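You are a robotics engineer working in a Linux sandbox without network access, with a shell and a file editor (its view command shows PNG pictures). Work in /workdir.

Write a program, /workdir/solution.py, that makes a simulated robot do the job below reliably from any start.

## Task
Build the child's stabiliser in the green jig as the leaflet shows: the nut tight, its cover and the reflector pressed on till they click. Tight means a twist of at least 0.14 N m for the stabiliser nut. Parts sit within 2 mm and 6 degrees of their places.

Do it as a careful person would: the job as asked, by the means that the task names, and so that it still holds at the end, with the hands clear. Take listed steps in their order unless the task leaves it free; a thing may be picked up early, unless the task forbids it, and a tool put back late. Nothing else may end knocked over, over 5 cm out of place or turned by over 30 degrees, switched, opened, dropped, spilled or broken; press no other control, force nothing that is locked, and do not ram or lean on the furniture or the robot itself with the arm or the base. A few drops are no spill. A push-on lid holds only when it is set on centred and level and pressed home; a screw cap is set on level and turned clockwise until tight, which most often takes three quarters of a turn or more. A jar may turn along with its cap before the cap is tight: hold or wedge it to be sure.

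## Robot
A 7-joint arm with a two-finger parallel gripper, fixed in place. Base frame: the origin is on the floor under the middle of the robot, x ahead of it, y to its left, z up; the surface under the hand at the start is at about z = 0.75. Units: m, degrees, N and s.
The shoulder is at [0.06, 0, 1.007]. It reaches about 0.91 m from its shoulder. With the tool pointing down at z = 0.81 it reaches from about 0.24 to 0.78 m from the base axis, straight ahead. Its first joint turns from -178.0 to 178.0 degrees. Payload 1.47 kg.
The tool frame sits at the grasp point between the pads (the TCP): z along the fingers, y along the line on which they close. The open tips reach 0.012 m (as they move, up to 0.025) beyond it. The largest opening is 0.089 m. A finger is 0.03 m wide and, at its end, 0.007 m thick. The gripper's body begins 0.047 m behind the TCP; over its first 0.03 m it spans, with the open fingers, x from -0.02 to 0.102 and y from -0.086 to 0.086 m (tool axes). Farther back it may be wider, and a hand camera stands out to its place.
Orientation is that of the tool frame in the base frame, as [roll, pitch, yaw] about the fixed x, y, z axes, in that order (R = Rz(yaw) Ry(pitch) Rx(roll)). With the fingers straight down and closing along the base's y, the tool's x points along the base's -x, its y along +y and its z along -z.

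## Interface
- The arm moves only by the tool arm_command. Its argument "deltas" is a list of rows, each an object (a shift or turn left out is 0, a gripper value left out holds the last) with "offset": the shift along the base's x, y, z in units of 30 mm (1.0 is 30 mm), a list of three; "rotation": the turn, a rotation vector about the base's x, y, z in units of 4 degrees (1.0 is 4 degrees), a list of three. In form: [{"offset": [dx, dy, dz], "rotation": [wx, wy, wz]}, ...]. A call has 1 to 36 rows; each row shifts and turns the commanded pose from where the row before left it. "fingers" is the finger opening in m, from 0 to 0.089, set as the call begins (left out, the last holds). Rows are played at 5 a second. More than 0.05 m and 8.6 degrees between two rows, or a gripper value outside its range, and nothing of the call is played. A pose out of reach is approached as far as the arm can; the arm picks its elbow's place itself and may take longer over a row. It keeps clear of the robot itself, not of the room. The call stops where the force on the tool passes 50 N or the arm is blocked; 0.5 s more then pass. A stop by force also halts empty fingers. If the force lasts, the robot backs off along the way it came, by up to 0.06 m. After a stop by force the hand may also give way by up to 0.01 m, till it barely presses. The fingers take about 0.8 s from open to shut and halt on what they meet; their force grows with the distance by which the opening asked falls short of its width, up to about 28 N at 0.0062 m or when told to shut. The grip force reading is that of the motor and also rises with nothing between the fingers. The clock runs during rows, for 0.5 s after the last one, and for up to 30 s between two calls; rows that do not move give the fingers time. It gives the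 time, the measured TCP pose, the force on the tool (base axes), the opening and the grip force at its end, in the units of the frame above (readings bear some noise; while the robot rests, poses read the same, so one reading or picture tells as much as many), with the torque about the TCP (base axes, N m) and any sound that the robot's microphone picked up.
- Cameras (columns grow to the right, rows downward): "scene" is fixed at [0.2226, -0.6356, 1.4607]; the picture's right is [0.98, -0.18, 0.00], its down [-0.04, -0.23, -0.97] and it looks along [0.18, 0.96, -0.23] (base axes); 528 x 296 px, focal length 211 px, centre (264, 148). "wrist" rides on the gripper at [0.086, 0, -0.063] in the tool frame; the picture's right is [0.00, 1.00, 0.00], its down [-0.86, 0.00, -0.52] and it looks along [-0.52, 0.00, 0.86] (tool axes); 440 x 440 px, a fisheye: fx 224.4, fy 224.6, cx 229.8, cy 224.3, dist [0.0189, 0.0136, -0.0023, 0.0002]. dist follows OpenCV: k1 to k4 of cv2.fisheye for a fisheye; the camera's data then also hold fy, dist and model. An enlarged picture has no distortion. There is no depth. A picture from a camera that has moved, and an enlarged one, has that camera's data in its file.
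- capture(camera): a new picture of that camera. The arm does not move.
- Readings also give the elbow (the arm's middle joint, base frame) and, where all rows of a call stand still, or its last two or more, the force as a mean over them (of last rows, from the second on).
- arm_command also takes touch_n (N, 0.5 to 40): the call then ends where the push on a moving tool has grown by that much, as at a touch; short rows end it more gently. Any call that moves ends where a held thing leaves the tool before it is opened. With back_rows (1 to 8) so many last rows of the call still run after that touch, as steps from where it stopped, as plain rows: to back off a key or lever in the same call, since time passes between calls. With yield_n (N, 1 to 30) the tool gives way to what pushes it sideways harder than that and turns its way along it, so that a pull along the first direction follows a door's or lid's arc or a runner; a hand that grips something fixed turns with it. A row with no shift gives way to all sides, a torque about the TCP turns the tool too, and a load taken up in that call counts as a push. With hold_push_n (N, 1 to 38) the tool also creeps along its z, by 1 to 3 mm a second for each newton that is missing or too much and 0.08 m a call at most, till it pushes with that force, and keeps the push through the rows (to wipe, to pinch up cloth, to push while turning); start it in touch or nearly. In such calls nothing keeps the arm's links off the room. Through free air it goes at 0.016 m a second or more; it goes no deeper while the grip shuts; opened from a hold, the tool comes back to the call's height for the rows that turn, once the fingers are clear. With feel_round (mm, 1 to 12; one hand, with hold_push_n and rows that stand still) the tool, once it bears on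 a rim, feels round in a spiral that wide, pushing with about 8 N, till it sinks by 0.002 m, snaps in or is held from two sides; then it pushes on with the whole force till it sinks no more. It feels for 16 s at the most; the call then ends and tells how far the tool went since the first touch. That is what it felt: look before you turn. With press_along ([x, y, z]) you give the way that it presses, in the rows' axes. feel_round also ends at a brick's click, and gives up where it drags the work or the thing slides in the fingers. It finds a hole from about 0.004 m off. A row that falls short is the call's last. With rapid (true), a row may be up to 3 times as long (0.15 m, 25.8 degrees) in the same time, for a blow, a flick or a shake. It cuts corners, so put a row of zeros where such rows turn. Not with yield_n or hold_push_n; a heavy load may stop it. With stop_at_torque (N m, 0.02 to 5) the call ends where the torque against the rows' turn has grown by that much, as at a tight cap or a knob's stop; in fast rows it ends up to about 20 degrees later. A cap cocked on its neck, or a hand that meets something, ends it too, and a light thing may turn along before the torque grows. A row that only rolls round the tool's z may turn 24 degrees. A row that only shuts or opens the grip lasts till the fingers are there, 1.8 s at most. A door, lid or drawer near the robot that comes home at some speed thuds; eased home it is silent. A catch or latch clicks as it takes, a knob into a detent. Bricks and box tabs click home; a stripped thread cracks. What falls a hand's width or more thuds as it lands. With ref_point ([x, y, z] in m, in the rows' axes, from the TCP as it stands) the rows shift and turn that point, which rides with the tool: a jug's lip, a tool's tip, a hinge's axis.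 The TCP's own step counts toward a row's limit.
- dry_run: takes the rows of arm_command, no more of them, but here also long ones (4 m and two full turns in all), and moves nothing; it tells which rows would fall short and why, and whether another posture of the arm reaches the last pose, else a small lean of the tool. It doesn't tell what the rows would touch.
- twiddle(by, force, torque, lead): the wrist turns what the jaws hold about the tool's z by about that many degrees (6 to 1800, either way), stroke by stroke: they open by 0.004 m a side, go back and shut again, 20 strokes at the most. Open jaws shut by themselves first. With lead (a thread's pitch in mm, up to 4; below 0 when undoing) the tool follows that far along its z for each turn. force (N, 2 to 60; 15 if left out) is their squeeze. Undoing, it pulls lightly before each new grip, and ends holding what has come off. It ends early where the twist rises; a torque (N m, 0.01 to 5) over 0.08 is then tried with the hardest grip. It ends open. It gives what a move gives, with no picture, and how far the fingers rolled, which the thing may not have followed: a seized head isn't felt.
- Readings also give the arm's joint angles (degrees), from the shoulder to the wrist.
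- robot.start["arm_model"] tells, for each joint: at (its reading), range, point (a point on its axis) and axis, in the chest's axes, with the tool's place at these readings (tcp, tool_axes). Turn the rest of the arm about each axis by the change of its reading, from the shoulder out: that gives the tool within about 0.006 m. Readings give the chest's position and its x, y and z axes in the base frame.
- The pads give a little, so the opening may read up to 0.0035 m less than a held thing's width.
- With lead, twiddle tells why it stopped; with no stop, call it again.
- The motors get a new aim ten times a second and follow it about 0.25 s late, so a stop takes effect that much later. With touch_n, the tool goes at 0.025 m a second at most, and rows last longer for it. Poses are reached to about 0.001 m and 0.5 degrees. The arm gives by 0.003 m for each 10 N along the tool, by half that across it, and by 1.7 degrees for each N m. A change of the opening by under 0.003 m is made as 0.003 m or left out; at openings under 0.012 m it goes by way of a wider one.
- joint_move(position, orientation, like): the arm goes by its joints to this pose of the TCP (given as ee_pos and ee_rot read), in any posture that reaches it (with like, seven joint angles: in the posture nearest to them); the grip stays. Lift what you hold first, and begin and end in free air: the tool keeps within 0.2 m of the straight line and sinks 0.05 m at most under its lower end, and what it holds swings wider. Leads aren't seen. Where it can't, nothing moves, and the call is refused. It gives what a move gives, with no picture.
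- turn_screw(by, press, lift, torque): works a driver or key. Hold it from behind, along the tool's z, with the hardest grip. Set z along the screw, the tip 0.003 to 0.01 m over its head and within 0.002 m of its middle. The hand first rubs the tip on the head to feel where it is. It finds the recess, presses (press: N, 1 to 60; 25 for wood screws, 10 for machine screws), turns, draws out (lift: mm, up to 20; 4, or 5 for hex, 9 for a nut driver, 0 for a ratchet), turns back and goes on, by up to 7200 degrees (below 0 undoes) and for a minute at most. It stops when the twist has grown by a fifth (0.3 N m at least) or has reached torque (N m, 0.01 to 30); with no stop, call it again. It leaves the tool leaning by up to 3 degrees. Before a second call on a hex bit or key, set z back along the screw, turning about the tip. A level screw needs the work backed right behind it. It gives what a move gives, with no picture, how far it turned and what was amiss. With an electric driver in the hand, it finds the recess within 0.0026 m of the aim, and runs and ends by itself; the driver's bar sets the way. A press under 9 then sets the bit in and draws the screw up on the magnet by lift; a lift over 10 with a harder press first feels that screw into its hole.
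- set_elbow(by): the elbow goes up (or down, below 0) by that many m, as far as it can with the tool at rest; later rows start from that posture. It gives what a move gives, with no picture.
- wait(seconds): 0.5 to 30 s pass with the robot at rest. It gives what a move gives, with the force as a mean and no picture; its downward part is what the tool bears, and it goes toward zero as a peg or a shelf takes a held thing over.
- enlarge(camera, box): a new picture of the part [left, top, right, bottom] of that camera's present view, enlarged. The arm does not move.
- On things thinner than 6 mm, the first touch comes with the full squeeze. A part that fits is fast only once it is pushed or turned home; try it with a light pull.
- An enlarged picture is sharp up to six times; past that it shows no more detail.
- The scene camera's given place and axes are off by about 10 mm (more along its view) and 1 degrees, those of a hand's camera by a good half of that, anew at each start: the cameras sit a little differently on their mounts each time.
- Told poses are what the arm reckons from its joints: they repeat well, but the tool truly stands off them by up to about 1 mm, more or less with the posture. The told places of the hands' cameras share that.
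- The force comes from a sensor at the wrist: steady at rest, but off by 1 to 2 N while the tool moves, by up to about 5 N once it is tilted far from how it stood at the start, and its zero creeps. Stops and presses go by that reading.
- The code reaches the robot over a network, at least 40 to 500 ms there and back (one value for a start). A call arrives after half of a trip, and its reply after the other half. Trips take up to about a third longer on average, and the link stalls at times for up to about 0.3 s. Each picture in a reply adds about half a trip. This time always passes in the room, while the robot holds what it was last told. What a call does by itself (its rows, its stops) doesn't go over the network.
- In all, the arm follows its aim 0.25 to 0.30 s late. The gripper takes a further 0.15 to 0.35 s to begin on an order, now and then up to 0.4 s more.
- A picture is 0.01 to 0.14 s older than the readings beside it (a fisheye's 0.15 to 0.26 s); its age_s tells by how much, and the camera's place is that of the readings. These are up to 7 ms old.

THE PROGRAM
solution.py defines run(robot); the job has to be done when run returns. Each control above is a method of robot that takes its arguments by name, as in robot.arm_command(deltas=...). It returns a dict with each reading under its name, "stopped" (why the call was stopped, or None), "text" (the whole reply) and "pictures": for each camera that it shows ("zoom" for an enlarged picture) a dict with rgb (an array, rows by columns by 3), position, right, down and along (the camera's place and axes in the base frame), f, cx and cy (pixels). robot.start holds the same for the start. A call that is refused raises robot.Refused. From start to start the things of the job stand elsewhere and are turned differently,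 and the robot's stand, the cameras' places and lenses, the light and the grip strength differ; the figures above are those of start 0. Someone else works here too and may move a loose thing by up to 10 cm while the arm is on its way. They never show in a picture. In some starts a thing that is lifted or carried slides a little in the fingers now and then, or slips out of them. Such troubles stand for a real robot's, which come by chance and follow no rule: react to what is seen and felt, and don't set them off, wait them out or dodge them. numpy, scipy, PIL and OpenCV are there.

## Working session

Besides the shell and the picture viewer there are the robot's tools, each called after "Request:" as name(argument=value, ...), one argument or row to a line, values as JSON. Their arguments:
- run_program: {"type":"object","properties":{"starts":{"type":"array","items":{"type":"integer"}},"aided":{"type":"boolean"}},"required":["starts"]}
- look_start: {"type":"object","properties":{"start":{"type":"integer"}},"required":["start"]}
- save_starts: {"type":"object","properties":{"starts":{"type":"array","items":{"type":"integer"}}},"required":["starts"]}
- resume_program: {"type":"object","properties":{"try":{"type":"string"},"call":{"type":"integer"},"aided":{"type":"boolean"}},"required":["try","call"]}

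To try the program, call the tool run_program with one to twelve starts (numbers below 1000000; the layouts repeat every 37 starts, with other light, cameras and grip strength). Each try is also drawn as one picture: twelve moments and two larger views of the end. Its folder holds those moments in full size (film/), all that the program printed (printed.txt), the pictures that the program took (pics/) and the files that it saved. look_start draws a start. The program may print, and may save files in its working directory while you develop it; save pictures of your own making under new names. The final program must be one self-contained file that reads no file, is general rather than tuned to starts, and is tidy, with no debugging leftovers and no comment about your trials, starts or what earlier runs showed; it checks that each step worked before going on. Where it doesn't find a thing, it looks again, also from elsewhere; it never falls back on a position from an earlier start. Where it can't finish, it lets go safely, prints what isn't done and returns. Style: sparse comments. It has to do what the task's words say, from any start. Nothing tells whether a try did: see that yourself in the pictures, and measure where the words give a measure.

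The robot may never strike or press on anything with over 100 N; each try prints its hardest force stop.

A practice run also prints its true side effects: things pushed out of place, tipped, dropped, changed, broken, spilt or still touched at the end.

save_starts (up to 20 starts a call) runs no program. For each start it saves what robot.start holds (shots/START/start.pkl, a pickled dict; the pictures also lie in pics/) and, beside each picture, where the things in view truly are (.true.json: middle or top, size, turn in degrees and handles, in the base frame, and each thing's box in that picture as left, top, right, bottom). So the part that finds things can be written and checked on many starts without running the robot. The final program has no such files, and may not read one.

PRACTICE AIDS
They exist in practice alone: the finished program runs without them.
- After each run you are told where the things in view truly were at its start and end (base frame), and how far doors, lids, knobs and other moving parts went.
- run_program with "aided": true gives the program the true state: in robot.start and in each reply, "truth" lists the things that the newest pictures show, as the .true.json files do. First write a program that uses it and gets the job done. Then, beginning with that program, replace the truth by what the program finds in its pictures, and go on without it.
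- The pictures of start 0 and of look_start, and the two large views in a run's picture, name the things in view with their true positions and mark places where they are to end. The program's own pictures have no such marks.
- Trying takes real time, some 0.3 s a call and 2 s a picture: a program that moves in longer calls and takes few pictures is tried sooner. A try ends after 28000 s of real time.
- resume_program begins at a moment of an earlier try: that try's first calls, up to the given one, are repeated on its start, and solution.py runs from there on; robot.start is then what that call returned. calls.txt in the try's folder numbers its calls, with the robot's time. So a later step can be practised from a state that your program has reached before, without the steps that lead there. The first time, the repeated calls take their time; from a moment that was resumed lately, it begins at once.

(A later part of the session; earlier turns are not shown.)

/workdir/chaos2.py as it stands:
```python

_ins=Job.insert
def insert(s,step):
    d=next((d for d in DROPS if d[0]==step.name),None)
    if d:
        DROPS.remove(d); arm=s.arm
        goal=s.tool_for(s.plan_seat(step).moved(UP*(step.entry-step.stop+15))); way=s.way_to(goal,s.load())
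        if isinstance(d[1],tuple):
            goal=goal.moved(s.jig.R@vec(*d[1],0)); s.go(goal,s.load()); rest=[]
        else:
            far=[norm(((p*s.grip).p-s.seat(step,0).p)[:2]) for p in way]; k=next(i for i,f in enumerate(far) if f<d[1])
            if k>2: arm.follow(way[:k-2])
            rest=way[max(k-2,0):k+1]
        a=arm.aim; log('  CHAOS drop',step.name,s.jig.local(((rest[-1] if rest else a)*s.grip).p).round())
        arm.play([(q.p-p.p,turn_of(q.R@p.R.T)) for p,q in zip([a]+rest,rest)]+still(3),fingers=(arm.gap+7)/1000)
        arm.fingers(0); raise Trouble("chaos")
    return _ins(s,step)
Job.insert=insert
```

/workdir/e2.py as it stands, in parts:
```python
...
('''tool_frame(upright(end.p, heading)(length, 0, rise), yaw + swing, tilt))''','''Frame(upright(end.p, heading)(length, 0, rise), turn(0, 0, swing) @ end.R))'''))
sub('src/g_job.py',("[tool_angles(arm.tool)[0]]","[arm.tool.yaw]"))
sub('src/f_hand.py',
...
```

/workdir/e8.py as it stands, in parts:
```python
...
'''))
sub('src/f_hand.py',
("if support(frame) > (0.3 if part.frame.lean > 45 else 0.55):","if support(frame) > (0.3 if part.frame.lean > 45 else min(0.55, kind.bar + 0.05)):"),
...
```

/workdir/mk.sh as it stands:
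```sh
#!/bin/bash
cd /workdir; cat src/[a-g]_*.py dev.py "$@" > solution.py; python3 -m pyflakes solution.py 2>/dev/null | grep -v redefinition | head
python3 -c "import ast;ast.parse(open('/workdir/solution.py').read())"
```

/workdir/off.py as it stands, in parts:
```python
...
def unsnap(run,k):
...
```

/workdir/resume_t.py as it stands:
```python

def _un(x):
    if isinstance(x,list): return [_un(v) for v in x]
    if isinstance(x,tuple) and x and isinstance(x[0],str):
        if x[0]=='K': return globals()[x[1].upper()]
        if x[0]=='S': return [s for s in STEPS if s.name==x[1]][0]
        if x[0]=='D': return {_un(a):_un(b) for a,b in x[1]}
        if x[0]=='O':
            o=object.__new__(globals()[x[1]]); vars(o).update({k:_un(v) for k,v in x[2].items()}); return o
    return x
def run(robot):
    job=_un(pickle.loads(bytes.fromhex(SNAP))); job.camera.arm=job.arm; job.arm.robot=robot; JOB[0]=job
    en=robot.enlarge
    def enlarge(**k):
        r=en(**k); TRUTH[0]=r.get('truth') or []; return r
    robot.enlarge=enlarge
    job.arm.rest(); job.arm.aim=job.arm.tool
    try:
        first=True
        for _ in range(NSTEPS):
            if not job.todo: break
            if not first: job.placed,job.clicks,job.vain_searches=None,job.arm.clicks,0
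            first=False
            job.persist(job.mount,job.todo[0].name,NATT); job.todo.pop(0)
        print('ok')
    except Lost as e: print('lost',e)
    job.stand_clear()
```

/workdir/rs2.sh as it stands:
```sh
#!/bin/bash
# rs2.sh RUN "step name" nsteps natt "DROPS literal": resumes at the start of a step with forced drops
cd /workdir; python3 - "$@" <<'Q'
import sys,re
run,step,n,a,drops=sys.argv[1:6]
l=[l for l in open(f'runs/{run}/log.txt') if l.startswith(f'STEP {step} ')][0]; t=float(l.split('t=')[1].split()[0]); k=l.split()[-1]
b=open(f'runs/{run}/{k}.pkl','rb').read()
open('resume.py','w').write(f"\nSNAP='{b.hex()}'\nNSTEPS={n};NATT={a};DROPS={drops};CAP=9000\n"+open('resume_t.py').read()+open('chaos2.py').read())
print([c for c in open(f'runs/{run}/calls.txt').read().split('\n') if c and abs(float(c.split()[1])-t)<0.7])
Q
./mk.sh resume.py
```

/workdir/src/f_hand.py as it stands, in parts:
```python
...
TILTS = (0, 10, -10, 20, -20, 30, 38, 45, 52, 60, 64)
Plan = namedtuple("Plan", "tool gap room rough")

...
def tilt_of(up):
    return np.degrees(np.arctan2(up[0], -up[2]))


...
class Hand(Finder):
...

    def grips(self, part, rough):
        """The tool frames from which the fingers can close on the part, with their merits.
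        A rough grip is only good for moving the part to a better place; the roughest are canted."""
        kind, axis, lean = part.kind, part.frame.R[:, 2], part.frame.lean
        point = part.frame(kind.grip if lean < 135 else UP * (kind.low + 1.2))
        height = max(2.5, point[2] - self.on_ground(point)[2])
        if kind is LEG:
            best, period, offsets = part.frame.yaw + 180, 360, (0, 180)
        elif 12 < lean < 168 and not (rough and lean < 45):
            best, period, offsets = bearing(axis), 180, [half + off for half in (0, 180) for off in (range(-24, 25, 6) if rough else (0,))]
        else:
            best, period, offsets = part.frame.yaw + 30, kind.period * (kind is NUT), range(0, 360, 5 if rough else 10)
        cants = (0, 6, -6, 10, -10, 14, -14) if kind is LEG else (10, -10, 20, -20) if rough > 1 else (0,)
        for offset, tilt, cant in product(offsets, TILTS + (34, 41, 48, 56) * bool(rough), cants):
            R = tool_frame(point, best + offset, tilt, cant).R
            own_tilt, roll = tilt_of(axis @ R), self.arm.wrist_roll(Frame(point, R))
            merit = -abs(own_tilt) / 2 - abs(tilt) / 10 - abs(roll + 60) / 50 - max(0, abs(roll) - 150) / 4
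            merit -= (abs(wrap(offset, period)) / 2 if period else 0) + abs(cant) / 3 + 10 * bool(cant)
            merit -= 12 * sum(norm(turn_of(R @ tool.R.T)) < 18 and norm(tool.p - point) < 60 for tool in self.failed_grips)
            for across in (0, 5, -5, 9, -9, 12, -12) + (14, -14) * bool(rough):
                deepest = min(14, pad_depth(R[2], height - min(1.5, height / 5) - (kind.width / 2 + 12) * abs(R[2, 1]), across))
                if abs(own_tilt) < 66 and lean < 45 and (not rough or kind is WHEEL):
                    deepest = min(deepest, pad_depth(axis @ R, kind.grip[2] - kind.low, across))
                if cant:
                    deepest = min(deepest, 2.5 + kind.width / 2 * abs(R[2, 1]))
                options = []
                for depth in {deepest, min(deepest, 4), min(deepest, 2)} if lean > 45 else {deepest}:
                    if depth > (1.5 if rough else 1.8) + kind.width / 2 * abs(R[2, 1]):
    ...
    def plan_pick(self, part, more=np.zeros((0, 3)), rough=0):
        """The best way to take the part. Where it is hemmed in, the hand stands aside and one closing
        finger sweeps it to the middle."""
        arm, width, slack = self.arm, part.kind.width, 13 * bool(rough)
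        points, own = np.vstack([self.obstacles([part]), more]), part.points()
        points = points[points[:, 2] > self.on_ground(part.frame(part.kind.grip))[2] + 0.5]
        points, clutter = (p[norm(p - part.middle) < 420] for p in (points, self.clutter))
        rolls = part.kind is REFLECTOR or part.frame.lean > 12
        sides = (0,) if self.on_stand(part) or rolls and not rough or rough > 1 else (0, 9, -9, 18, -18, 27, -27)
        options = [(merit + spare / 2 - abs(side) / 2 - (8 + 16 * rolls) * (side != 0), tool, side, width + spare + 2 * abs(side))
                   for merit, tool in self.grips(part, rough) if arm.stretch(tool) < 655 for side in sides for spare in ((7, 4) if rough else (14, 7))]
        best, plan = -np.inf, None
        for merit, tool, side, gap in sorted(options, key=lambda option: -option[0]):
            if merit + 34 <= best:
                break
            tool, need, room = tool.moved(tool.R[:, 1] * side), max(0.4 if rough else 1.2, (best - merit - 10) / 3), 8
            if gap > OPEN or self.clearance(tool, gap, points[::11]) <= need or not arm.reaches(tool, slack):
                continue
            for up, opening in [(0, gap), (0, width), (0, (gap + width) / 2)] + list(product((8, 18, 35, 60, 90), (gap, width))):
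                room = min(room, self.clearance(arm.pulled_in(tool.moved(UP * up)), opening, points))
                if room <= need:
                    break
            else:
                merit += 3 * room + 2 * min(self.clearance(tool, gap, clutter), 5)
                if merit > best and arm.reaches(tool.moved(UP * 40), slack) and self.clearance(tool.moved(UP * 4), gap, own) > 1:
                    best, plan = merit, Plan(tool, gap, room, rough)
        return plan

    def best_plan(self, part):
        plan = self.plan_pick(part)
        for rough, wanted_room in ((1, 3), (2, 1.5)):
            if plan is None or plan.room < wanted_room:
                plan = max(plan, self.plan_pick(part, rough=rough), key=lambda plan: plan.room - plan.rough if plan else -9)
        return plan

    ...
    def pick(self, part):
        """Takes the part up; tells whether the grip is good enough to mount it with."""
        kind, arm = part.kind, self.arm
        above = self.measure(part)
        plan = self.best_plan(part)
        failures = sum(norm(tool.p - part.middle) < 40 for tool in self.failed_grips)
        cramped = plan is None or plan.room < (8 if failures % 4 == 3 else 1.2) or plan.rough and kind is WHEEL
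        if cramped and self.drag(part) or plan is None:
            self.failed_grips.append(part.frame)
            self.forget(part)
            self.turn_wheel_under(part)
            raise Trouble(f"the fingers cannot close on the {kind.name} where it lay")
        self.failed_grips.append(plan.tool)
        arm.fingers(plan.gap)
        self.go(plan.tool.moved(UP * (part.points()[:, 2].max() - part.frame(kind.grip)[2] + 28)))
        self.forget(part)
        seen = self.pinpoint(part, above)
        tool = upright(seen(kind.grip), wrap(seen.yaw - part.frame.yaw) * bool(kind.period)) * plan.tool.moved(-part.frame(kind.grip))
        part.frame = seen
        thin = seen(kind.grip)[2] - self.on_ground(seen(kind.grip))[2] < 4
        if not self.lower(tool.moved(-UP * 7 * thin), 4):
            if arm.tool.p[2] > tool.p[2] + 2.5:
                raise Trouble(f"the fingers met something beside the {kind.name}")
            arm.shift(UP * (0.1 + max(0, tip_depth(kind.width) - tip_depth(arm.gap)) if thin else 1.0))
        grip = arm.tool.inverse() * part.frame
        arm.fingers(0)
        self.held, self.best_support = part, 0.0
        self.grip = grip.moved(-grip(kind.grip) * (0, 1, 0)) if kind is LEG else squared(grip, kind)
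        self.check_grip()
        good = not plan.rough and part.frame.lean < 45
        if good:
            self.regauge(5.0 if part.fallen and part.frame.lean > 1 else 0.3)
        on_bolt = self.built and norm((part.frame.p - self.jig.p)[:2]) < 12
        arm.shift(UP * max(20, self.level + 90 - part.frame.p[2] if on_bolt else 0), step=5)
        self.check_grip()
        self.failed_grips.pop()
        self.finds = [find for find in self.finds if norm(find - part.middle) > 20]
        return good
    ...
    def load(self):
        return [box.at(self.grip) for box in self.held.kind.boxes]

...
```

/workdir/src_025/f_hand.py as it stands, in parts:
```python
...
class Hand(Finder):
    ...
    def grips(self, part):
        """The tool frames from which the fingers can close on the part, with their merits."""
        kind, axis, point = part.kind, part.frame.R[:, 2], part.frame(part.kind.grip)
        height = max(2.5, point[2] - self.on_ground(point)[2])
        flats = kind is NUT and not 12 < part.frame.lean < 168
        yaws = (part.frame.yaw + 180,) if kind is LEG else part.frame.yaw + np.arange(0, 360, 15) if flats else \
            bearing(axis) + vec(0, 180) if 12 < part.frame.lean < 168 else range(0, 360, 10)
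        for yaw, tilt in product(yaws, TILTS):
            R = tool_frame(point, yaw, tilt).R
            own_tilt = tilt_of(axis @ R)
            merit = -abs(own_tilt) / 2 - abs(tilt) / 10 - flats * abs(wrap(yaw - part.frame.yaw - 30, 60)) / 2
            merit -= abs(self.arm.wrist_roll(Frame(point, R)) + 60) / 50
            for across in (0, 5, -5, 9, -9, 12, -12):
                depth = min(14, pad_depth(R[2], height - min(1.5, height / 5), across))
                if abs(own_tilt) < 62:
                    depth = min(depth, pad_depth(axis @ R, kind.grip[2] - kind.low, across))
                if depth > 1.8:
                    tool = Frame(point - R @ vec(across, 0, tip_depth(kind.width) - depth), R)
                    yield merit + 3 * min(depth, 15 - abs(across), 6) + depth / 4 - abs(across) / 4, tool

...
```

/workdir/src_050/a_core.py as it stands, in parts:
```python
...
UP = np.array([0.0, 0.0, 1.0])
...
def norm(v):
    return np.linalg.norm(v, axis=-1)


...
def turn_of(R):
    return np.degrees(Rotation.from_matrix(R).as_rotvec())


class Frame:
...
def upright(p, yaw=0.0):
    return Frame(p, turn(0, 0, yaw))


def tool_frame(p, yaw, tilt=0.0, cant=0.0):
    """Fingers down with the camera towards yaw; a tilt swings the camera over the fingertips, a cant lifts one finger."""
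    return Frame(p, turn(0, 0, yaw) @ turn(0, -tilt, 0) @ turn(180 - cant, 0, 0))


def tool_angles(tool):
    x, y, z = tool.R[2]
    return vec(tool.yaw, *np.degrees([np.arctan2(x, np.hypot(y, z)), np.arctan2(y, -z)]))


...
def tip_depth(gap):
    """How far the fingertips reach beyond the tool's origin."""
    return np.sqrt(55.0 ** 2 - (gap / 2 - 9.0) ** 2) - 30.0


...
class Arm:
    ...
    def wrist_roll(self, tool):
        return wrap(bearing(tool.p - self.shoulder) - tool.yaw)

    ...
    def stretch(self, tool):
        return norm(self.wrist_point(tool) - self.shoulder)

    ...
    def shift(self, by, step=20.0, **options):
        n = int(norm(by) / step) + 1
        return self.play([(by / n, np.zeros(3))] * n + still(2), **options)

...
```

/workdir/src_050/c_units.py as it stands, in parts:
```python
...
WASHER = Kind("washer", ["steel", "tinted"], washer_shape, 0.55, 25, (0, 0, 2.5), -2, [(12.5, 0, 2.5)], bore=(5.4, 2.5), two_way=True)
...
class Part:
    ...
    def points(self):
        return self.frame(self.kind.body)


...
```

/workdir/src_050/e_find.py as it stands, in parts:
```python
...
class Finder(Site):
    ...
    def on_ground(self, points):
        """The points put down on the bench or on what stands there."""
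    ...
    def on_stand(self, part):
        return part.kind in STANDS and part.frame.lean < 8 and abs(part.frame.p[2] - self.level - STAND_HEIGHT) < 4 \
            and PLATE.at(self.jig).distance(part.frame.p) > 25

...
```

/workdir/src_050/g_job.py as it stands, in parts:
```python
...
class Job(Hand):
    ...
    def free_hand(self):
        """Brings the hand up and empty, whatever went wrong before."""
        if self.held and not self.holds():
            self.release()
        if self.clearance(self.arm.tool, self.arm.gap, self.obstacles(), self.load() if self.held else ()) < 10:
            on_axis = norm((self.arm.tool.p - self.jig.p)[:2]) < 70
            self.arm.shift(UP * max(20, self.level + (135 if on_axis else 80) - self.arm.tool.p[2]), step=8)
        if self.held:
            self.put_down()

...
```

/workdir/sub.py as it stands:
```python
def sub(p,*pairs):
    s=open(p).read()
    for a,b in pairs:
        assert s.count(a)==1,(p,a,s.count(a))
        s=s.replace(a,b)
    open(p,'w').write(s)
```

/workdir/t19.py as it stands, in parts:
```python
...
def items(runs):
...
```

```bash
cd /workdir && cp -r src src_059 && cat sub.py && python3 - <<'E'
from sub import sub
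sub('src/f_hand.py',
('''Plan = namedtuple(''','''# The pads reach a washer that lies flat only with their corners, best of all at a steep tilt.
# For each tilt: how far the lowest corner belongs ahead of the washer's middle, and the merit.
CORNER_GRIPS = {60: (2, 0), 55: (1.8, -4), 50: (1.5, -10), 40: (0, -18), 15: (-1, -20), 10: (-3, -20), 0: (-3, -22), -10: (3, -22)}
Plan = namedtuple('''),
('''    def grips(self, part, rough):''','''    def lies_flat(self, part):
        return part.kind is WASHER and part.frame.lean < 8 and not self.on_stand(part) and norm((part.frame.p - self.jig.p)[:2]) > 8

    def ease(self, tool):
        """Less for a wrist near its limit, and for each like grip that has failed."""
        roll = self.arm.wrist_roll(tool)
        failures = sum(norm(turn_of(tool.R @ other.R.T)) < 18 and norm(other.p - tool.p) < 60 for other in self.failed_grips)
        return -abs(roll + 60) / 50 - max(0, abs(roll) - 150) / 4 - 12 * failures

    def corner_grips(self, part):
        for yaw, (tilt, (ahead, merit)) in product(range(0, 360, 5), CORNER_GRIPS.items()):
            corner = upright(part.frame.p, yaw)(ahead, 0, 1.2)
            tool = tool_frame(corner, yaw, tilt) * Frame((np.copysign(15, tilt), 0, -tip_depth(part.kind.width)))
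            yield merit + self.ease(tool), tool

    def grips(self, part, rough):'''),
('''            own_tilt, roll = tilt_of(axis @ R), self.arm.wrist_roll(Frame(point, R))
            merit = -abs(own_tilt) / 2 - abs(tilt) / 10 - abs(roll + 60) / 50 - max(0, abs(roll) - 150) / 4
''','''            own_tilt = tilt_of(axis @ R)
            merit = self.ease(Frame(point, R)) - abs(own_tilt) / 2 - abs(tilt) / 10
'''),
('''            merit -= 12 * sum(norm(turn_of(R @ tool.R.T)) < 18 and norm(tool.p - point) < 60 for tool in self.failed_grips)
''',''),
('''        arm, width, slack = self.arm, part.kind.width, 13 * bool(rough)
''','''        arm, width, slack, flat = self.arm, part.kind.width, 13 * bool(rough), self.lies_flat(part)
'''),
('''        points = points[points[:, 2] > self.on_ground(part.frame(part.kind.grip))[2] + 0.5]
''','''        points = points[points[:, 2] > max(self.on_ground(part.frame(part.kind.grip))[2], flat * part.frame.p[2] + 0.5) + 0.5]
'''),
('''        sides = (0,) if self.on_stand(part) or rolls and not rough or rough > 1 else (0, 9, -9, 18, -18, 27, -27)
''','''        sides = (0,) if self.on_stand(part) or flat or rolls and not rough or rough > 1 else (0, 9, -9, 18, -18, 27, -27)
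        grips, spares = self.corner_grips(part) if flat else self.grips(part, rough), (7, 4) if rough or flat else (14, 7)
'''),
('''for merit, tool in self.grips(part, rough) if arm.stretch(tool) < 655 for side in sides for spare in ((7, 4) if rough else (14, 7))]''',
 '''for merit, tool in grips if arm.stretch(tool) < 655 for side in sides for spare in spares]'''),
('''        plan = self.best_plan(part)
        failures''','''        plan, flat = self.best_plan(part), self.lies_flat(part)
        failures'''),
('''        thin = seen(kind.grip)[2] - self.on_ground(seen(kind.grip))[2] < 4
''','''        thin = flat or seen(kind.grip)[2] - self.on_ground(seen(kind.grip))[2] < 4
'''),
('''            arm.shift(UP * (0.1 + max(0, tip_depth(kind.width) - tip_depth(arm.gap)) if thin else 1.0))
''','''            if not flat:
                arm.shift(UP * (0.1 + max(0, tip_depth(kind.width) - tip_depth(arm.gap)) if thin else 1.0))
'''),
('''        good = not plan.rough and part.frame.lean < 45''','''        good = flat or not plan.rough and part.frame.lean < 45'''),
)
sub('src/g_job.py',('self.load() if self.held else ()) < 10:','self.load() if self.held else ()) < 14:'))
E
./rs2.sh 052_start63 "second washer" 3 12 "[('second washer',110),('third washer',90)]"
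```

```text
def sub(p,*pairs):
    s=open(p).read()
    for a,b in pairs:
        assert s.count(a)==1,(p,a,s.count(a))
        s=s.replace(a,b)
    open(p,'w').write(s)
['139 332.9 s wait']
```

Request:
resume_program(
  try="052_start63",
  call=139,
  aided=true,
)

```text
start 63: the program ran to its end; ended at 1264 s after 374 calls; force stops 0; side effects: stab washer on the floor; picture: runs/060_start63/film.png
truly, at the start (base frame, m): stabiliser axle bolt middle [0.416, 0.289, 0.782], turned -111.0 degrees; stabiliser washer middle [0.581, 0.177, 0.771], turned -55.0 degrees; brass wheel bush middle [0.503, 0.367, 0.767], turned -71.0 degrees; pink stabiliser wheel middle [0.236, 0.626, 0.766], turned 40.0 degrees; stabiliser washer middle [0.607, 0.14, 0.771], turned -55.0 degrees; white stabiliser leg middle [0.643, 0.205, 0.79], turned -45.0 degrees; stabiliser washer middle [0.633, 0.103, 0.771], turned -55.0 degrees; stabiliser nut middle [0.427, 0.654, 0.754], turned -3.0 degrees; black nut cover middle [0.264, 0.521, 0.759], turned 51.0 degrees; round orange reflector middle [0.468, 0.217, 0.757], turned 2.0 degrees; stabiliser leaflet middle [0.592, 0.464, 0.883], turned -45.0 degrees
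truly, at the end (base frame, m): stabiliser axle bolt middle [0.424, 0.382, 0.794], turned -45.0 degrees; pink stabiliser wheel middle [0.424, 0.381, 0.788], turned 45.0 degrees; white stabiliser leg middle [0.479, 0.328, 0.828], turned -45.0 degrees; stabiliser washer middle [0.424, 0.382, 0.806], turned 12.0 degrees; black nut cover middle [0.264, 0.521, 0.759], turned 51.0 degrees; round orange reflector middle [0.468, 0.217, 0.757], turned 2.0 degrees; washer peg board middle [0.607, 0.14, 0.762], turned -55.0 degrees; stabiliser leaflet middle [0.592, 0.464, 0.883], turned -45.0 degrees; leg rest middle [0.639, 0.209, 0.778], turned -45.0 degrees; reflector rest middle [0.743, 0.219, 0.756], turned -45.0 degrees
second washer: chaos
third washer: the washer is not where it seemed to be
lost the washer is nowhere to be seen
```

```bash
cd /workdir && cat lg.sh; r=$(ls -d runs/* | tail -1); echo $r; cut -c1-170 $r/log.txt
```

```text
#!/bin/bash
grep -vE "^     o[0-9]+ (pinpoint|measure|regauge) .* (0\.[6-9][0-9]|1\.00) |regauge cpu|measure cpu|pick (bolt|washer|bush|wheel|leg|nut|cover|refl)|reply [0-9.]+ +\{'hardest|survey cpu|calibrate cpu" runs/$1/log.txt | sed 's/  */ /g; s/\[ /[/g; s/ \]/]/g' | cut -c1-${2:-130}
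runs/060_start63
STEP second washer t=335.5 s1
[336s] pick washer
     o001 best_of washer 0.98 [300.7 -42.   19.7] lean 0 moved [0.1 0.3 0.3]
     o002 best_of washer 0.98 [300.7 -42.   19.7] lean 0 moved [-0.   0.1  0.3]
  measure cpu 0.6 true-est [-0.9  1.   0.6] tilt 0 est 0
  plan_pick cpu 0.2 washer angles [90.  0.  0.] gap 39 room 7.7 pad [ 0.  -0.  20.4]
     o003 pinpoint washer 0.86 [300.9 -42.2  20.4] lean 0 moved [ 0.5  0.1 -0.7]
     o004 support washer 0.82 [300.8 -42.2  20.4] lean 0 moved [ 0. -0. -0.]
     o005 regauge washer 0.90 [301.1 -41.7  20.6] lean 0 moved [ 0.1  0.  -0.1]
  regauge cpu 0.1 true-est [-0.4  1.1 -0.2] tilt 1 est 0 gap 24.1
  CHAOS drop second washer [ 94. -13. 125.]
      reply 363.5  {'heard': 'thud, thud, thud, thud'} 
[370s] seek washer
     o006 LOCATE washer guess [-15.6 -23.3  34.7] 0.00
     o007 LOCATE washer guess [ 94.4 -12.9   8. ] 0.00 [111.7  -5.7   9.6] true-est [ 133.1 -195.3   12. ] tilt 0 est 18
     o008 LOCATE washer guess [ 22.8 -21.4  34.7] 0.00
     o009 LOCATE washer guess [ -24.8 -129.8    0. ] 0.00
     o010 LOCATE washer guess [-39.1 -12.7  34.7] 0.00
     o011 LOCATE washer guess [257.9  35.5   0. ] 0.00
      POSTURE False [-40.  37.  50. 115.   1.  26. -67.] [  51.   36. -106.]
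     o012 LOCATE washer guess [24.6 17.8 34.7] 0.00
      POSTURE True [-76. -47. 103. 101.  49.  73.  46.] [ 0. 57. 77.]
     o013 LOCATE washer guess [-2.5 22.1 34.7] 0.00
      POSTURE False [ 24. -37.  28. 156.  10.  30.  16.] [-27.  32.  49.]
      POSTURE False [ 25.  21.  64. 114. -18.  28.  -7.] [ 22.  28. -37.]
     o014 best_of cover 1.00 [-212.3  -14.3    0. ] lean 0 moved [-0.1 -0.  -0.1]
     o015 best_of cover 1.00 [-212.3  -14.3    0. ] lean 0 moved [-0.1  0.  -0.1]
  measure cpu 0.6 true-est [-0.9 -0.5  0.6] tilt 0 est 0
  survey cpu 63.9 wash[345,-50,20] wash[204,30,20] leg[205,30,20] nut[-190,193,0] cove[-212,-14,0] refl[147,-84,0] clutter 234 bulk 659
[662s] pick washer
     o016 best_of washer 0.95 [345.2 -50.   19.8] lean 0 moved [0.1 0.1 0.3]
     o017 best_of washer 0.95 [345.3 -50.   19.8] lean 0 moved [0.  0.1 0.2]
  measure cpu 0.7 true-est [-0.6  1.2  0.6] tilt 0 est 0
  plan_pick cpu 0.2 washer angles [70.  0.  0.] gap 39 room 7.8 pad [ 0.  -0.  20.4]
     o018 pinpoint washer 0.87 [345.4 -50.6  19.8] lean 0 moved [ 0.1 -0.   0. ]
     o019 support washer 0.85 [345.3 -50.6  19.8] lean 0 moved [ 0. -0. -0.]
     o020 regauge washer 0.85 [346.4 -49.9  20.1] lean 0 moved [ 0.1  0.  -0.1]
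  regauge cpu 0.1 true-est [-0.6  1.   0.3] tilt 0 est 0 gap 24.8
[685s] insert second washer
     o021 regauge washer 0.97 [-0.6 -0.4 91.7] lean 0 moved [ 0.1  0.  -0.2]
  regauge cpu 0.1 true-est [-0.4  0.5  0.7] tilt 0 est 0 gap 24.8
     o022 regauge washer 0.94 [ 0.5 -0.4 79.6] lean 0 moved [-0.2 -0.   0.2]
  regauge cpu 0.1 true-est [-1.1  0.2  0.8] tilt 0 est 0 gap 24.8
     o023 find_on_axis washer 0.75 [-0.3 -0.3 56.3] lean 0 moved [-0.1  0.1  0. ]
STEP leg t=712.4 s2
[712s] pick leg
     o024 best_of leg 0.72 [204.1  29.5  20.8] lean 0 moved [ 0.7 -0.2 -0.6]
     o025 best_of leg 0.71 [204.1  29.4  20.8] lean 0 moved [ 0.6 -0.  -0.7]
  measure cpu 4.2 true-est [-0.8  0.9 -0.2] tilt 0 est 0
  plan_pick cpu 0.1 leg angles [135.   0.   0.] gap 40 room 4.8 pad [ 0.  -0.  15.9]
     o026 pinpoint leg 0.61 [203.4  29.5  19.7] lean 1 moved [-0.5  0.2  1.1]
     o027 support leg 0.57 [203.4  29.6  19.7] lean 1 moved [ 0.1  0.1 -0. ]
     o028 regauge leg 0.86 [203.8  29.9  19.6] lean 1 moved [-0.1 -0.1 -0.1]
  regauge cpu 0.1 true-est [-0.4  0.7  0.4] tilt 0 est 1 gap 25.9
[739s] insert leg
     o029 regauge leg 0.91 [ 0.2 -1.1 91.6] lean 0 moved [-0.2  0.  -0.1]
  regauge cpu 0.1 true-est [-0.3 -0.   0.8] tilt 1 est 0 gap 25.9
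     o030 regauge leg 0.89 [ 0.5 -0.7 79.4] lean 0 moved [-0.2  0.  -0.1]
  regauge cpu 0.1 true-est [-0.9  1.   0.2] tilt 1 est 0 gap 25.9
      push 4 foot [ 0.4  0.6 57.7] F [-0.6 -0.2  0.3] gap 25.5
     o031 find_on_axis leg 0.83 [ 0.  -0.  59.8] lean 1 moved [ 0.7 -0.  -2.4]
STEP third washer t=766.5 s3
[766s] pick washer
     o032 best_of washer 0.11 [200.3  26.4  20. ] lean 0 moved [-0.1 -0.  -0. ]
  TROUBLE in measure the washer is not where it seemed to be s4
  TROUBLE in pick the washer is not where it seemed to be 
[772s] seek washer
     o033 LOCATE washer guess [204.   29.5   0. ] 0.00
      POSTURE False [-77.  28.  83. 119. -34.  32.   3.] [ 23.  28. -41.]
      POSTURE False [ -4.  64.  85.  69. -34.  98. -95.] [  23.   94. -130.]
      POSTURE True [-67. -34. 122.  80.  29.  82.  29.] [ 0. 77. 46.]
      POSTURE False [  7.  40.  72. 101. -17.  47. -46.] [ 35.  52. -83.]
     o034 best_of washer 0.22 [-194.7  195.8   20. ] lean 0 moved [-0.2  0.  -0. ]
     o035 best_of washer 0.19 [-187.9  197.1   20. ] lean 0 moved [ 0.2 -0.2  0.1]
  TROUBLE in measure the washer is not where it seemed to be s5
     o036 best_of washer 0.10 [ 5.8 46.  20. ] lean 0 moved [ 0.1 -0.1  0.1]
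     o037 best_of washer 0.23 [ 3.6 45.1 34.7] lean 0 moved [ 0.   0.1 -0. ]
  TROUBLE in measure the washer is not where it seemed to be s6
     o038 best_of washer 0.35 [-190.7  193.3   -0.1] lean 0 moved [-0.   0.3  0.1]
     o039 best_of washer 0.35 [-190.7  193.3   -0.1] lean 0 moved [0.1 0.4 0.1]
  TROUBLE in measure the washer is not where it seemed to be s7
     o040 best_of washer 0.06 [ -8.7 -56.8  20. ] lean 0 moved [-0.2  0.3 -0. ]
     o041 best_of washer 0.04 [ -3.1 -57.4  20. ] lean 0 moved [-0.3  0.3 -0.1]
  TROUBLE in measure the washer is not where it seemed to be s8
  survey cpu 11.2 nut[-190,193,0] cove[-213,-14,0] refl[147,-84,0] clutter 268 bulk 653
[938s] seek washer
     o042 LOCATE washer guess [34.2 43.1 41.9] 0.00
     o043 LOCATE washer guess [ -7.5 -62.    0. ] 0.00
     o044 LOCATE washer guess [  6.3 -38.   34.7] 0.00
     o045 best_of washer 0.11 [-191.5  194.6   20. ] lean 0 moved [0.  0.4 0. ]
     o046 best_of washer 0.11 [-191.5  194.5   20. ] lean 0 moved [0.1 0.3 0. ]
  TROUBLE in measure the washer is not where it seemed to be s9
     o047 best_of washer 0.10 [ 6.3 45.9 20. ] lean 0 moved [0.1 0.  0. ]
     o048 best_of washer 0.24 [ 4.2 44.9 34.7] lean 0 moved [0.2 0.2 0. ]
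  TROUBLE in measure the washer is not where it seemed to be s10
     o049 best_of washer 0.35 [-190.5  193.6   -0.1] lean 0 moved [0.3 0.3 0.1]
     o050 best_of washer 0.35 [-190.5  193.6   -0.1] lean 0 moved [0.2 0.3 0.1]
  TROUBLE in measure the washer is not where it seemed to be s11
     o051 best_of washer 0.05 [ -8.9 -57.   20. ] lean 0 moved [-0.5 -0.1 -0.1]
     o052 best_of washer 0.05 [ -8.9 -57.   20. ] lean 0 moved [-0.4 -0.2 -0.1]
  TROUBLE in measure the washer is not where it seemed to be s12
  survey cpu 10.9 nut[-190,194,0] cove[-213,-14,0] refl[147,-84,0] clutter 229 bulk 654
[1129s] seek washer
     o053 LOCATE washer guess [ -7.5 -62.    0. ] 0.00
     o054 LOCATE washer guess [ -72.9 -120.9    0. ] 0.00
END 0 bolt[-1.2, -0.3, 44.6] wheel[-0.5, -1.0, 38.6] leg[75.9, 0.4, 78.6] washer[-1.2, -0.3, 56.6] cover[-212.6, -15.3, 9.6] reflector[146.7, -85.8, 7.6]
```

```bash
cd /workdir && ./rs2.sh 052_start63 "second washer" 3 12 "[('second washer',230),('third washer',(-90,0))]"
```

```text
['139 332.9 s wait']
```

Request:
resume_program(
  try="052_start63",
  call=139,
  aided=true,
)

```text
start 63: the program ran to its end; ended at 942 s after 204 calls; force stops 0; side effects: none; picture: runs/061_start63/film.png
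truly, at the start (base frame, m): stabiliser axle bolt middle [0.416, 0.289, 0.782], turned -111.0 degrees; stabiliser washer middle [0.581, 0.177, 0.771], turned -55.0 degrees; brass wheel bush middle [0.503, 0.367, 0.767], turned -71.0 degrees; pink stabiliser wheel middle [0.236, 0.626, 0.766], turned 40.0 degrees; stabiliser washer middle [0.607, 0.14, 0.771], turned -55.0 degrees; white stabiliser leg middle [0.643, 0.205, 0.79], turned -45.0 degrees; stabiliser washer middle [0.633, 0.103, 0.771], turned -55.0 degrees; stabiliser nut middle [0.427, 0.654, 0.754], turned -3.0 degrees; black nut cover middle [0.264, 0.521, 0.759], turned 51.0 degrees; round orange reflector middle [0.468, 0.217, 0.757], turned 2.0 degrees; stabiliser leaflet middle [0.592, 0.464, 0.883], turned -45.0 degrees
truly, at the end (base frame, m): stabiliser axle bolt middle [0.424, 0.382, 0.794], turned -46.0 degrees; pink stabiliser wheel middle [0.425, 0.382, 0.788], turned 45.0 degrees; white stabiliser leg middle [0.478, 0.328, 0.828], turned -45.0 degrees; stabiliser washer middle [0.425, 0.382, 0.813], turned 3.0 degrees; black nut cover middle [0.264, 0.521, 0.759], turned 51.0 degrees; round orange reflector middle [0.468, 0.217, 0.757], turned 2.0 degrees; stabiliser leaflet middle [0.592, 0.464, 0.883], turned -45.0 degrees; washer peg board middle [0.607, 0.14, 0.762], turned -55.0 degrees; leg rest middle [0.639, 0.209, 0.778], turned -45.0 degrees; reflector rest middle [0.743, 0.219, 0.756], turned -45.0 degrees
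second washer: chaos
second washer: the fingers met something beside the washer
second washer: the fingers cannot close on the washer where it lay
second washer: the fingers cannot close on the washer where it lay
second washer: the washer is not in the fingers
second washer: the washer is not in the fingers
third washer: chaos
ok
```

```bash
cd /workdir && r=$(ls runs | tail -1); echo $r; ./lg.sh $r 150
```

```text
061_start63
STEP second washer t=335.5 s1
 o001 best_of washer 0.98 [300.7 -42.1 19.7] lean 0 moved [0. 0.2 0.3]
 o002 best_of washer 0.98 [300.7 -42.1 19.7] lean 0 moved [-0. 0. 0.3]
 plan_pick cpu 0.2 washer angles [90. 0. 0.] gap 39 room 7.7 pad [0. -0. 20.4]
 o004 support washer 0.83 [300.9 -42.3 20.3] lean 0 moved [0. -0. -0.]
 CHAOS drop second washer [226. -31. 58.]
[368s] seek washer
 o006 find_pose washer 0.78 [246. -61.1 6.4] lean 32 moved [0.2 -0. -0.4]
 o007 LOCATE washer guess [245.3 -62. 0.] 0.78 [245.9 -61.8 7.4] true-est [-1.1 1.2 0.2] tilt 149 est 32
 o008 best_of washer 0.91 [245.9 -61.3 6.5] lean 32 moved [0.1 -0.2 -0.1]
 plan_pick cpu 0.1 washer None
 plan_pick cpu 31.7 washer angles [2. 10. 0.] gap 32 room 1.5 ROUGH pad [14. 0. 22.8]
 plan_pick cpu 8.1 washer angles [-178. 41. 10.] gap 32 room 0.5 ROUGH ROUGH pad [-14. 0. 20.8]
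 o010 support washer 0.79 [246.2 -61.5 7.2] lean 32 moved [0. 0.3 0.]
 push 4 tip [236.1 -71.6 9.3] F [-0.8 -0.4 1.4] gap 31.4
 TROUBLE in pick the fingers met something beside the washer s2
[449s] seek washer
 o011 find_pose washer 0.77 [245.9 -61.6 5.9] lean 31 moved [-0.1 -0. -0.2]
 o012 LOCATE washer guess [245.1 -62.1 0.] 0.77 [245.8 -62.3 6.9] true-est [-0.7 0.5 0.7] tilt 149 est 31
 o013 best_of washer 0.91 [246.2 -61.6 6.] lean 31 moved [0.1 -0.1 -0.1]
 plan_pick cpu 0.1 washer None
 plan_pick cpu 11.0 washer angles [19. 0. 0.] gap 32 room 0.4 ROUGH pad [12. -0. 18.2]
 plan_pick cpu 3.4 washer angles [-176. 41. 10.] gap 32 room 0.5 ROUGH ROUGH pad [-14. -0. 21.2]
[484s] drag washer
 plan_drag cpu 12.9 (array([15., -10., 20.]), array([-10.6, -22.7, 0.]))
 push 4 tip [248.8 -71.9 16.4] F [-1. -0.4 1.7] gap 0.0
 push feel tip [238.7 -92. 4.5] F [0.7 0.3 6.5] gap 0.0
 TROUBLE in pick the fingers cannot close on the washer where it lay s3
[534s] seek washer
 o014 find_pose washer 0.73 [245.5 -63.7 5.1] lean 25 moved [-0.1 -0.1 -0.5]
 o015 LOCATE washer guess [245.5 -63.9 0.] 0.73 [245.4 -64.2 6.3] true-est [-1. 0.6 0.4] tilt 153 est 25
 o016 best_of washer 0.87 [245.6 -63.8 4.8] lean 25 moved [-0.2 -0.1 0.2]
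 plan_pick cpu 0.1 washer None
 plan_pick cpu 11.2 washer angles [-172. 0. 0.] gap 32 room 0.8 ROUGH pad [-9. 0. 19.2]
 plan_pick cpu 2.8 washer None
[559s] drag washer
 plan_drag cpu 11.2 (array([120., 38., 20.]), array([-10.6, -22.7, 0.]))
 push 4 tip [241.5 -47.6 23.1] F [-0.1 -0.2 0.4] gap 0.0
 push feel tip [231.6 -68.5 10.8] F [1.9 0.6 5.6] gap 0.0
 TROUBLE in pick the fingers cannot close on the washer where it lay s4
[605s] seek washer
 o017 find_pose washer 0.60 [242.4 -74.4 -0.7] lean 1 moved [0.3 -0.1 -0.4]
 o018 LOCATE washer guess [242.8 -75. 0.] 0.60 [242.3 -74.4 0.5] true-est [-0.7 0.6 1.1] tilt 180 est 1
 POSTURE False [-84. 15. 85. 147. 34. 21. -95.] [62. 32. -125.]
 o019 best_of washer 0.59 [242.5 -74.2 -1.] lean 1 moved [-0.1 -0.1 0.3]
 plan_pick cpu 2.1 washer angles [175. 0. 0.] gap 32 room 8.0 pad [-12. -0. 23.6]
 o021 support washer 0.93 [242.5 -74.2 -0.7] lean 1 moved [0. -0. -0.]
 push 4 tip [234. -81.9 1.] F [-0.3 -0.7 0.9] gap 31.8
 TROUBLE in pick the washer is not in the fingers s5
[671s] seek washer
 POSTURE False [-39. 32. 62. 119. -37. 50. -131.] [-0. 42. -156.]
 o022 find_pose washer 0.65 [249.7 -81.9 -0.] lean 1 moved [0.1 -0.1 -0.3]
 o023 LOCATE washer guess [247.6 -82.3 0.] 0.67 [249.7 -82. 0.9] lean 0
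 POSTURE True [-92. -49. 98. 116. 54. 68. 10.] [-0. 48. 47.]
 o024 best_of washer 0.92 [249.4 -82. -0.5] lean 0 moved [-0. -0.2 0.2]
 plan_pick cpu 1.7 washer angles [50. -10. 0.] gap 32 room 8.0 pad [11.8 -0. 24.1]
 o026 support washer 0.90 [249.6 -82.1 0.2] lean 0 moved [-0. 0. 0.]
 push 4 tip [250.9 -93.2 3.5] F [0. -0.2 0.3] gap 32.6
[723s] insert second washer
 push 4 foot [-0.6 1.1 69.8] F [-0.2 0. 0.4] gap 9.6
 TROUBLE in insert the washer is not in the fingers s6
 o030 find_on_axis washer 0.62 [0.1 -0.1 55.1] lean 0 moved [-0.1 0.1 -0.]
STEP leg t=764.8 s7
 o031 best_of leg 0.69 [203.8 29.8 20.8] lean 0 moved [0.6 -0.6 -0.7]
 o032 best_of leg 0.68 [203.8 29.8 20.8] lean 0 moved [0.8 -0.4 -0.6]
 plan_pick cpu 0.2 leg angles [135. 0. 0.] gap 40 room 4.8 pad [0. -0. 15.9]
 o034 support leg 0.59 [203.3 29.6 20.4] lean 1 moved [-0. 0. -0.1]
[794s] insert leg
 push 4 foot [-0.1 0.4 58.2] F [-0.2 -0.2 0.2] gap 25.9
 o038 find_on_axis leg 0.76 [-0.7 -0. 60.1] lean 1 moved [1. -0.3 -3.3]
STEP third washer t=821.3 s8
 o039 best_of washer 0.93 [344.6 -50.3 19.7] lean 0 moved [-0. 0.1 0.3]
 o040 best_of washer 0.95 [344.7 -50.3 19.7] lean 0 moved [0.2 0. 0.3]
 plan_pick cpu 0.4 washer angles [70. 0. 0.] gap 39 room 7.7 pad [0. -0. 20.4]
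 POSTURE False [-48. 40. 56. 103. -22. 53. -71.] [19. 52. -100.]
 o042 support washer 0.89 [344.9 -50.7 19.8] lean 0 moved [-0. 0. -0.]
 CHAOS drop third washer [-90. -0. 92.]
[865s] seek washer
 POSTURE False [-30. 38. 86. 126. -46. 60. -111.] [-0. 45. -144.]
 o044 find_pose washer 0.63 [-85.9 -83.7 -0.5] lean 0 moved [0.1 -0.2 -0.3]
 o045 LOCATE washer guess [-86.7 -83.8 0.] 0.65 [-85.7 -83.8 0.5] true-est [-0.2 0.1 1.1] tilt 0 est 6
 o046 best_of washer 0.88 [-86.3 -84. -0.9] lean 6 moved [-0.2 -0.3 0.1]
 plan_pick cpu 0.4 washer angles [-25. 60. 0.] gap 32 room 8.0 pad [-14.8 -0.1 22.7]
 o048 support washer 0.96 [-85.2 -84.1 0.] lean 6 moved [0. 0. 0.]
 push 4 tip [-76.8 -80.4 13.6] F [-0.3 -0.7 0.6] gap 31.4
[907s] insert third washer
 o052 find_on_axis washer 0.86 [0.3 -0.4 63.6] lean 0 moved [-0.1 0.1 -0.1]
END 0 bolt[-1.2, -0.3, 44.6] bush[-0.5, 0.4, 38.6] wheel[-0.5, 0.4, 38.6] washer[-1.2, -0.3, 56.6] leg[75.2, -0.3, 78.6] washer[-0.5, 0.4, 63.6] nut[-
```

```bash
cd /workdir && python3 - <<'E'
from sub import sub
sub('src/f_hand.py',('part.kind is WASHER and part.frame.lean < 8 and not self.on_stand','part.kind is WASHER and part.frame.lean < 12 and not self.on_stand'))
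E
cat off.py; cat > t65.py <<'E'
from off import *
for snapk in (1,8):
  s=unsnap('061_start63',snapk)
  print([p.kind.name for p in s.built])
  for ang in range(0,360,45):
    for r in (28,31):
        p=s.on_ground(s.jig(*upright((0,0,0),ang)(r,0,0)))
        part=Part(WASHER,upright(p),fallen=True); s.loose.append(part)
        t=time.time(); plan=s.best_plan(part)
        print(ang,r,plan and (np.round(tool_angles(plan.tool)-(s.jig.yaw,0,0)),plan.gap,round(plan.room,1),plan.rough),round(time.time()-t,1))
        s.loose.remove(part)
E
python3 t65.py
```

```text
import pickle,glob,sys,time
for f in sorted(glob.glob('/workdir/src/*.py')): exec(compile(open(f).read(),f,'exec'))
np.set_printoptions(precision=2,suppress=True,linewidth=170)
from PIL import Image
def mk(d):
    v=View.__new__(View)
    v.rgb=d['rgb']; v.smooth=cv2.GaussianBlur(v.rgb.astype(np.float32),(0,0),0.8)
    v.told=Frame(*d['told']); v.eye=Frame(*d['eye']); v.tool=Frame(*d['tool']); v.gap=d['gap']; v.focal=d['focal']; v.centre=d['centre']; v.dist=d['dist']
    return v
def load(run):
    L=pickle.load(open(f'/workdir/runs/{run}/log.pkl','rb'))
    L['cal']=[mk(d) for d in L['cal']]
    L['views']=[(mk(a),mk(b)) for a,b in L['views']]
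    L['jig']=Frame(*L['jig']); L['leaflet']=Frame(*L['leaflet'])
    return L
RUNS=['009_start0']+[f'010_start{k}' for k in (1,2,4,7,8,9,12,13,16,18)]
def draw(view,pts,img=None,k=2,col=(255,0,0),r=1):
    if img is None: img=cv2.resize(view.rgb,None,fx=k,fy=k,interpolation=cv2.INTER_CUBIC)
    for p in (view.project(pts)+0.5)*k-0.5:
        if np.isfinite(p).all() and abs(p).max()<5000: cv2.circle(img,(int(round(p[0]*8)),int(round(p[1]*8))),r*6,col,-1,cv2.LINE_AA,3)
    return img
def sheet(ims,cols,size=None,out='/workdir/pics/a.png'):
    if size: ims=[cv2.resize(i,(size,int(size*i.shape[0]/i.shape[1])),interpolation=cv2.INTER_AREA if size<i.shape[1] else cv2.INTER_CUBIC) for i in ims]
    h=max(i.shape[0] for i in ims); w=max(i.shape[1] for i in ims)
    o=np.zeros((h*((len(ims)+cols-1)//cols),w*cols,3),np.uint8)
    for k,i in enumerate(ims): o[k//cols*h:k//cols*h+i.shape[0],k%cols*w:k%cols*w+i.shape[1]]=i
    Image.fromarray(o).save(out)
import json
def pic(path,E=Frame((0,0,0)),gap=88):
    d=json.load(open(path+'.json')); d=dict(d); d['rgb']=np.array(Image.open(path+'.png').convert('RGB'))
    return d
NAMES={'stabiliser axle bolt':BOLT,'stabiliser washer':WASHER,'brass wheel bush':BUSH,'pink stabiliser wheel':WHEEL,'white stabiliser leg':LEG,'stabiliser nut':NUT,'black nut cover':COVER,'round orange reflector':REFLECTOR}
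def truth(L):
    o=[]
    for x in L['truth']:
        if x['name'] in NAMES:
            k=NAMES[x['name']]; F=upright((x['centre'][0]*1e3,x['centre'][1]*1e3,x['foot_top_z'][0]*1e3),x['yaw'])
            o.append(Part(k,F*Frame((-76,0,0)) if k is LEG else F))
    return o
def screens(L): return [SHEET.at(L['leaflet']*SHEET_SLOPE),POST.at(L['jig'])]
def survey(run,k):
    d=pickle.load(open(f'/workdir/runs/{run}/survey{k}.pkl','rb')); d['views']=[mk(v) for v in d['views']]; d['jig']=Frame(*d['jig']); d['leaflet']=Frame(*d['leaflet']); return d
def crop(v,p,r,size=300):
    x,y=v.project(p); h=r*v.scale(p); k=size/2/h
    return cv2.warpAffine(v.rgb,np.array([[k,0,size/2-k*x],[0,k,size/2-k*y]]),(size,size),flags=cv2.INTER_CUBIC)

def unsnap(run,k):
    def un(x):
        if isinstance(x,list): return [un(v) for v in x]
        if isinstance(x,tuple) and x and isinstance(x[0],str):
            if x[0]=='K': return globals()[x[1].upper()]
            if x[0]=='S': return [s for s in STEPS if s.name==x[1]][0]
            if x[0]=='D': return {un(a):un(b) for a,b in x[1]}
            if x[0]=='O':
                o=object.__new__(globals()[x[1]]); vars(o).update({k:un(v) for k,v in x[2].items()}); return o
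        return x
    s=un(pickle.load(open(f'/workdir/runs/{run}/s{k}.pkl','rb'))); s.camera.arm=s.arm; return s
['bolt', 'washer', 'bush', 'wheel']
0 28 (array([ 0., 40.,  0.]), 32, np.float64(1.5), 0) 2.0
0 31 (array([ 0., 50.,  0.]), 32, np.float64(0.5), 1) 1.8
45 28 (array([45., 40.,  0.]), 32, np.float64(1.5), 0) 1.2
45 31 (array([45., 50.,  0.]), 32, np.float64(0.5), 1) 1.7
90 28 None 1.4
90 31 None 1.4
135 28 (array([135.,  40.,   0.]), 29, np.float64(1.6), 0) 1.2
135 31 (array([-45.,  40.,   0.]), 32, np.float64(0.5), 1) 2.1
180 28 (array([ 0., 50.,  0.]), 29, np.float64(1.8), 0) 1.3
180 31 (array([180.,  50.,   0.]), 29, np.float64(0.5), 1) 1.5
225 28 (array([225.,  40.,   0.]), 29, np.float64(1.5), 0) 0.8
225 31 (array([45., 40.,  0.]), 29, np.float64(0.5), 1) 1.9
270 28 None 1.7
270 31 None 1.6
315 28 (array([-45.,  40.,   0.]), 32, np.float64(1.2), 0) 1.5
315 31 (array([135.,  40.,   0.]), 32, np.float64(0.4), 1) 2.5
['bolt', 'washer', 'bush', 'wheel', 'washer', 'leg']
0 28 None 2.9
0 31 None 3.1
45 28 None 2.1
45 31 None 1.9
90 28 None 2.0
90 31 None 2.1
135 28 None 2.5
135 31 (array([-45.,  40.,   0.]), 32, np.float64(0.5), 1) 3.6
180 28 None 3.3
180 31 None 2.9
225 28 (array([45., 55.,  0.]), 32, np.float64(0.7), 1) 2.4
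225 31 (array([45., 40.,  0.]), 29, np.float64(0.5), 1) 2.3
270 28 None 1.8
270 31 None 2.0
315 28 None 2.1
315 31 None 2.1
```

```bash
cd /workdir && ./rs2.sh 052_start63 "second washer" 3 14 "[('second washer',(-20,-20)),('third washer',(-28,8))]"
```

```text
['139 332.9 s wait']
```

Request:
resume_program(
  try="052_start63",
  call=139,
  aided=true,
)

```text
start 63: the program ran to its end; ended at 2720 s after 576 calls; force stops 0; side effects: none; picture: runs/062_start63/film.png
truly, at the start (base frame, m): stabiliser axle bolt middle [0.416, 0.289, 0.782], turned -111.0 degrees; stabiliser washer middle [0.581, 0.177, 0.771], turned -55.0 degrees; brass wheel bush middle [0.503, 0.367, 0.767], turned -71.0 degrees; pink stabiliser wheel middle [0.236, 0.626, 0.766], turned 40.0 degrees; stabiliser washer middle [0.607, 0.14, 0.771], turned -55.0 degrees; white stabiliser leg middle [0.643, 0.205, 0.79], turned -45.0 degrees; stabiliser washer middle [0.633, 0.103, 0.771], turned -55.0 degrees; stabiliser nut middle [0.427, 0.654, 0.754], turned -3.0 degrees; black nut cover middle [0.264, 0.521, 0.759], turned 51.0 degrees; round orange reflector middle [0.468, 0.217, 0.757], turned 2.0 degrees; stabiliser leaflet middle [0.592, 0.464, 0.883], turned -45.0 degrees
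truly, at the end (base frame, m): stabiliser axle bolt middle [0.386, 0.354, 0.783], turned 13.0 degrees; brass wheel bush middle [0.387, 0.354, 0.777], turned 128.0 degrees; pink stabiliser wheel middle [0.386, 0.354, 0.777], turned 20.0 degrees; stabiliser washer middle [0.358, 0.343, 0.768], turned -56.0 degrees; white stabiliser leg middle [0.643, 0.205, 0.79], turned -45.0 degrees; stabiliser washer middle [0.633, 0.103, 0.771], turned -55.0 degrees; black nut cover middle [0.264, 0.521, 0.759], turned 51.0 degrees; round orange reflector middle [0.468, 0.217, 0.757], turned 2.0 degrees; stabiliser leaflet middle [0.592, 0.464, 0.883], turned -45.0 degrees; washer peg board middle [0.607, 0.14, 0.762], turned -55.0 degrees; leg rest middle [0.639, 0.209, 0.778], turned -45.0 degrees; reflector rest middle [0.743, 0.219, 0.756], turned -45.0 degrees
second washer: chaos
second washer: the fingers cannot close on the washer where it lay
second washer: the washer is not in the fingers
second washer: the fingers cannot close on the washer where it lay
second washer: the fingers cannot close on the washer where it lay
second washer: the fingers cannot close on the washer where it lay
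second washer: the fingers cannot close on the washer where it lay
second washer: the fingers cannot close on the washer where it lay
second washer: the fingers cannot close on the washer where it lay
second washer: the fingers met something beside the washer
second washer: the fingers met something beside the washer
second washer: the fingers met something beside the washer
second washer: the fingers met something beside the washer
second washer: the washer is no longer where it was
lost second washer: too many attempts
```

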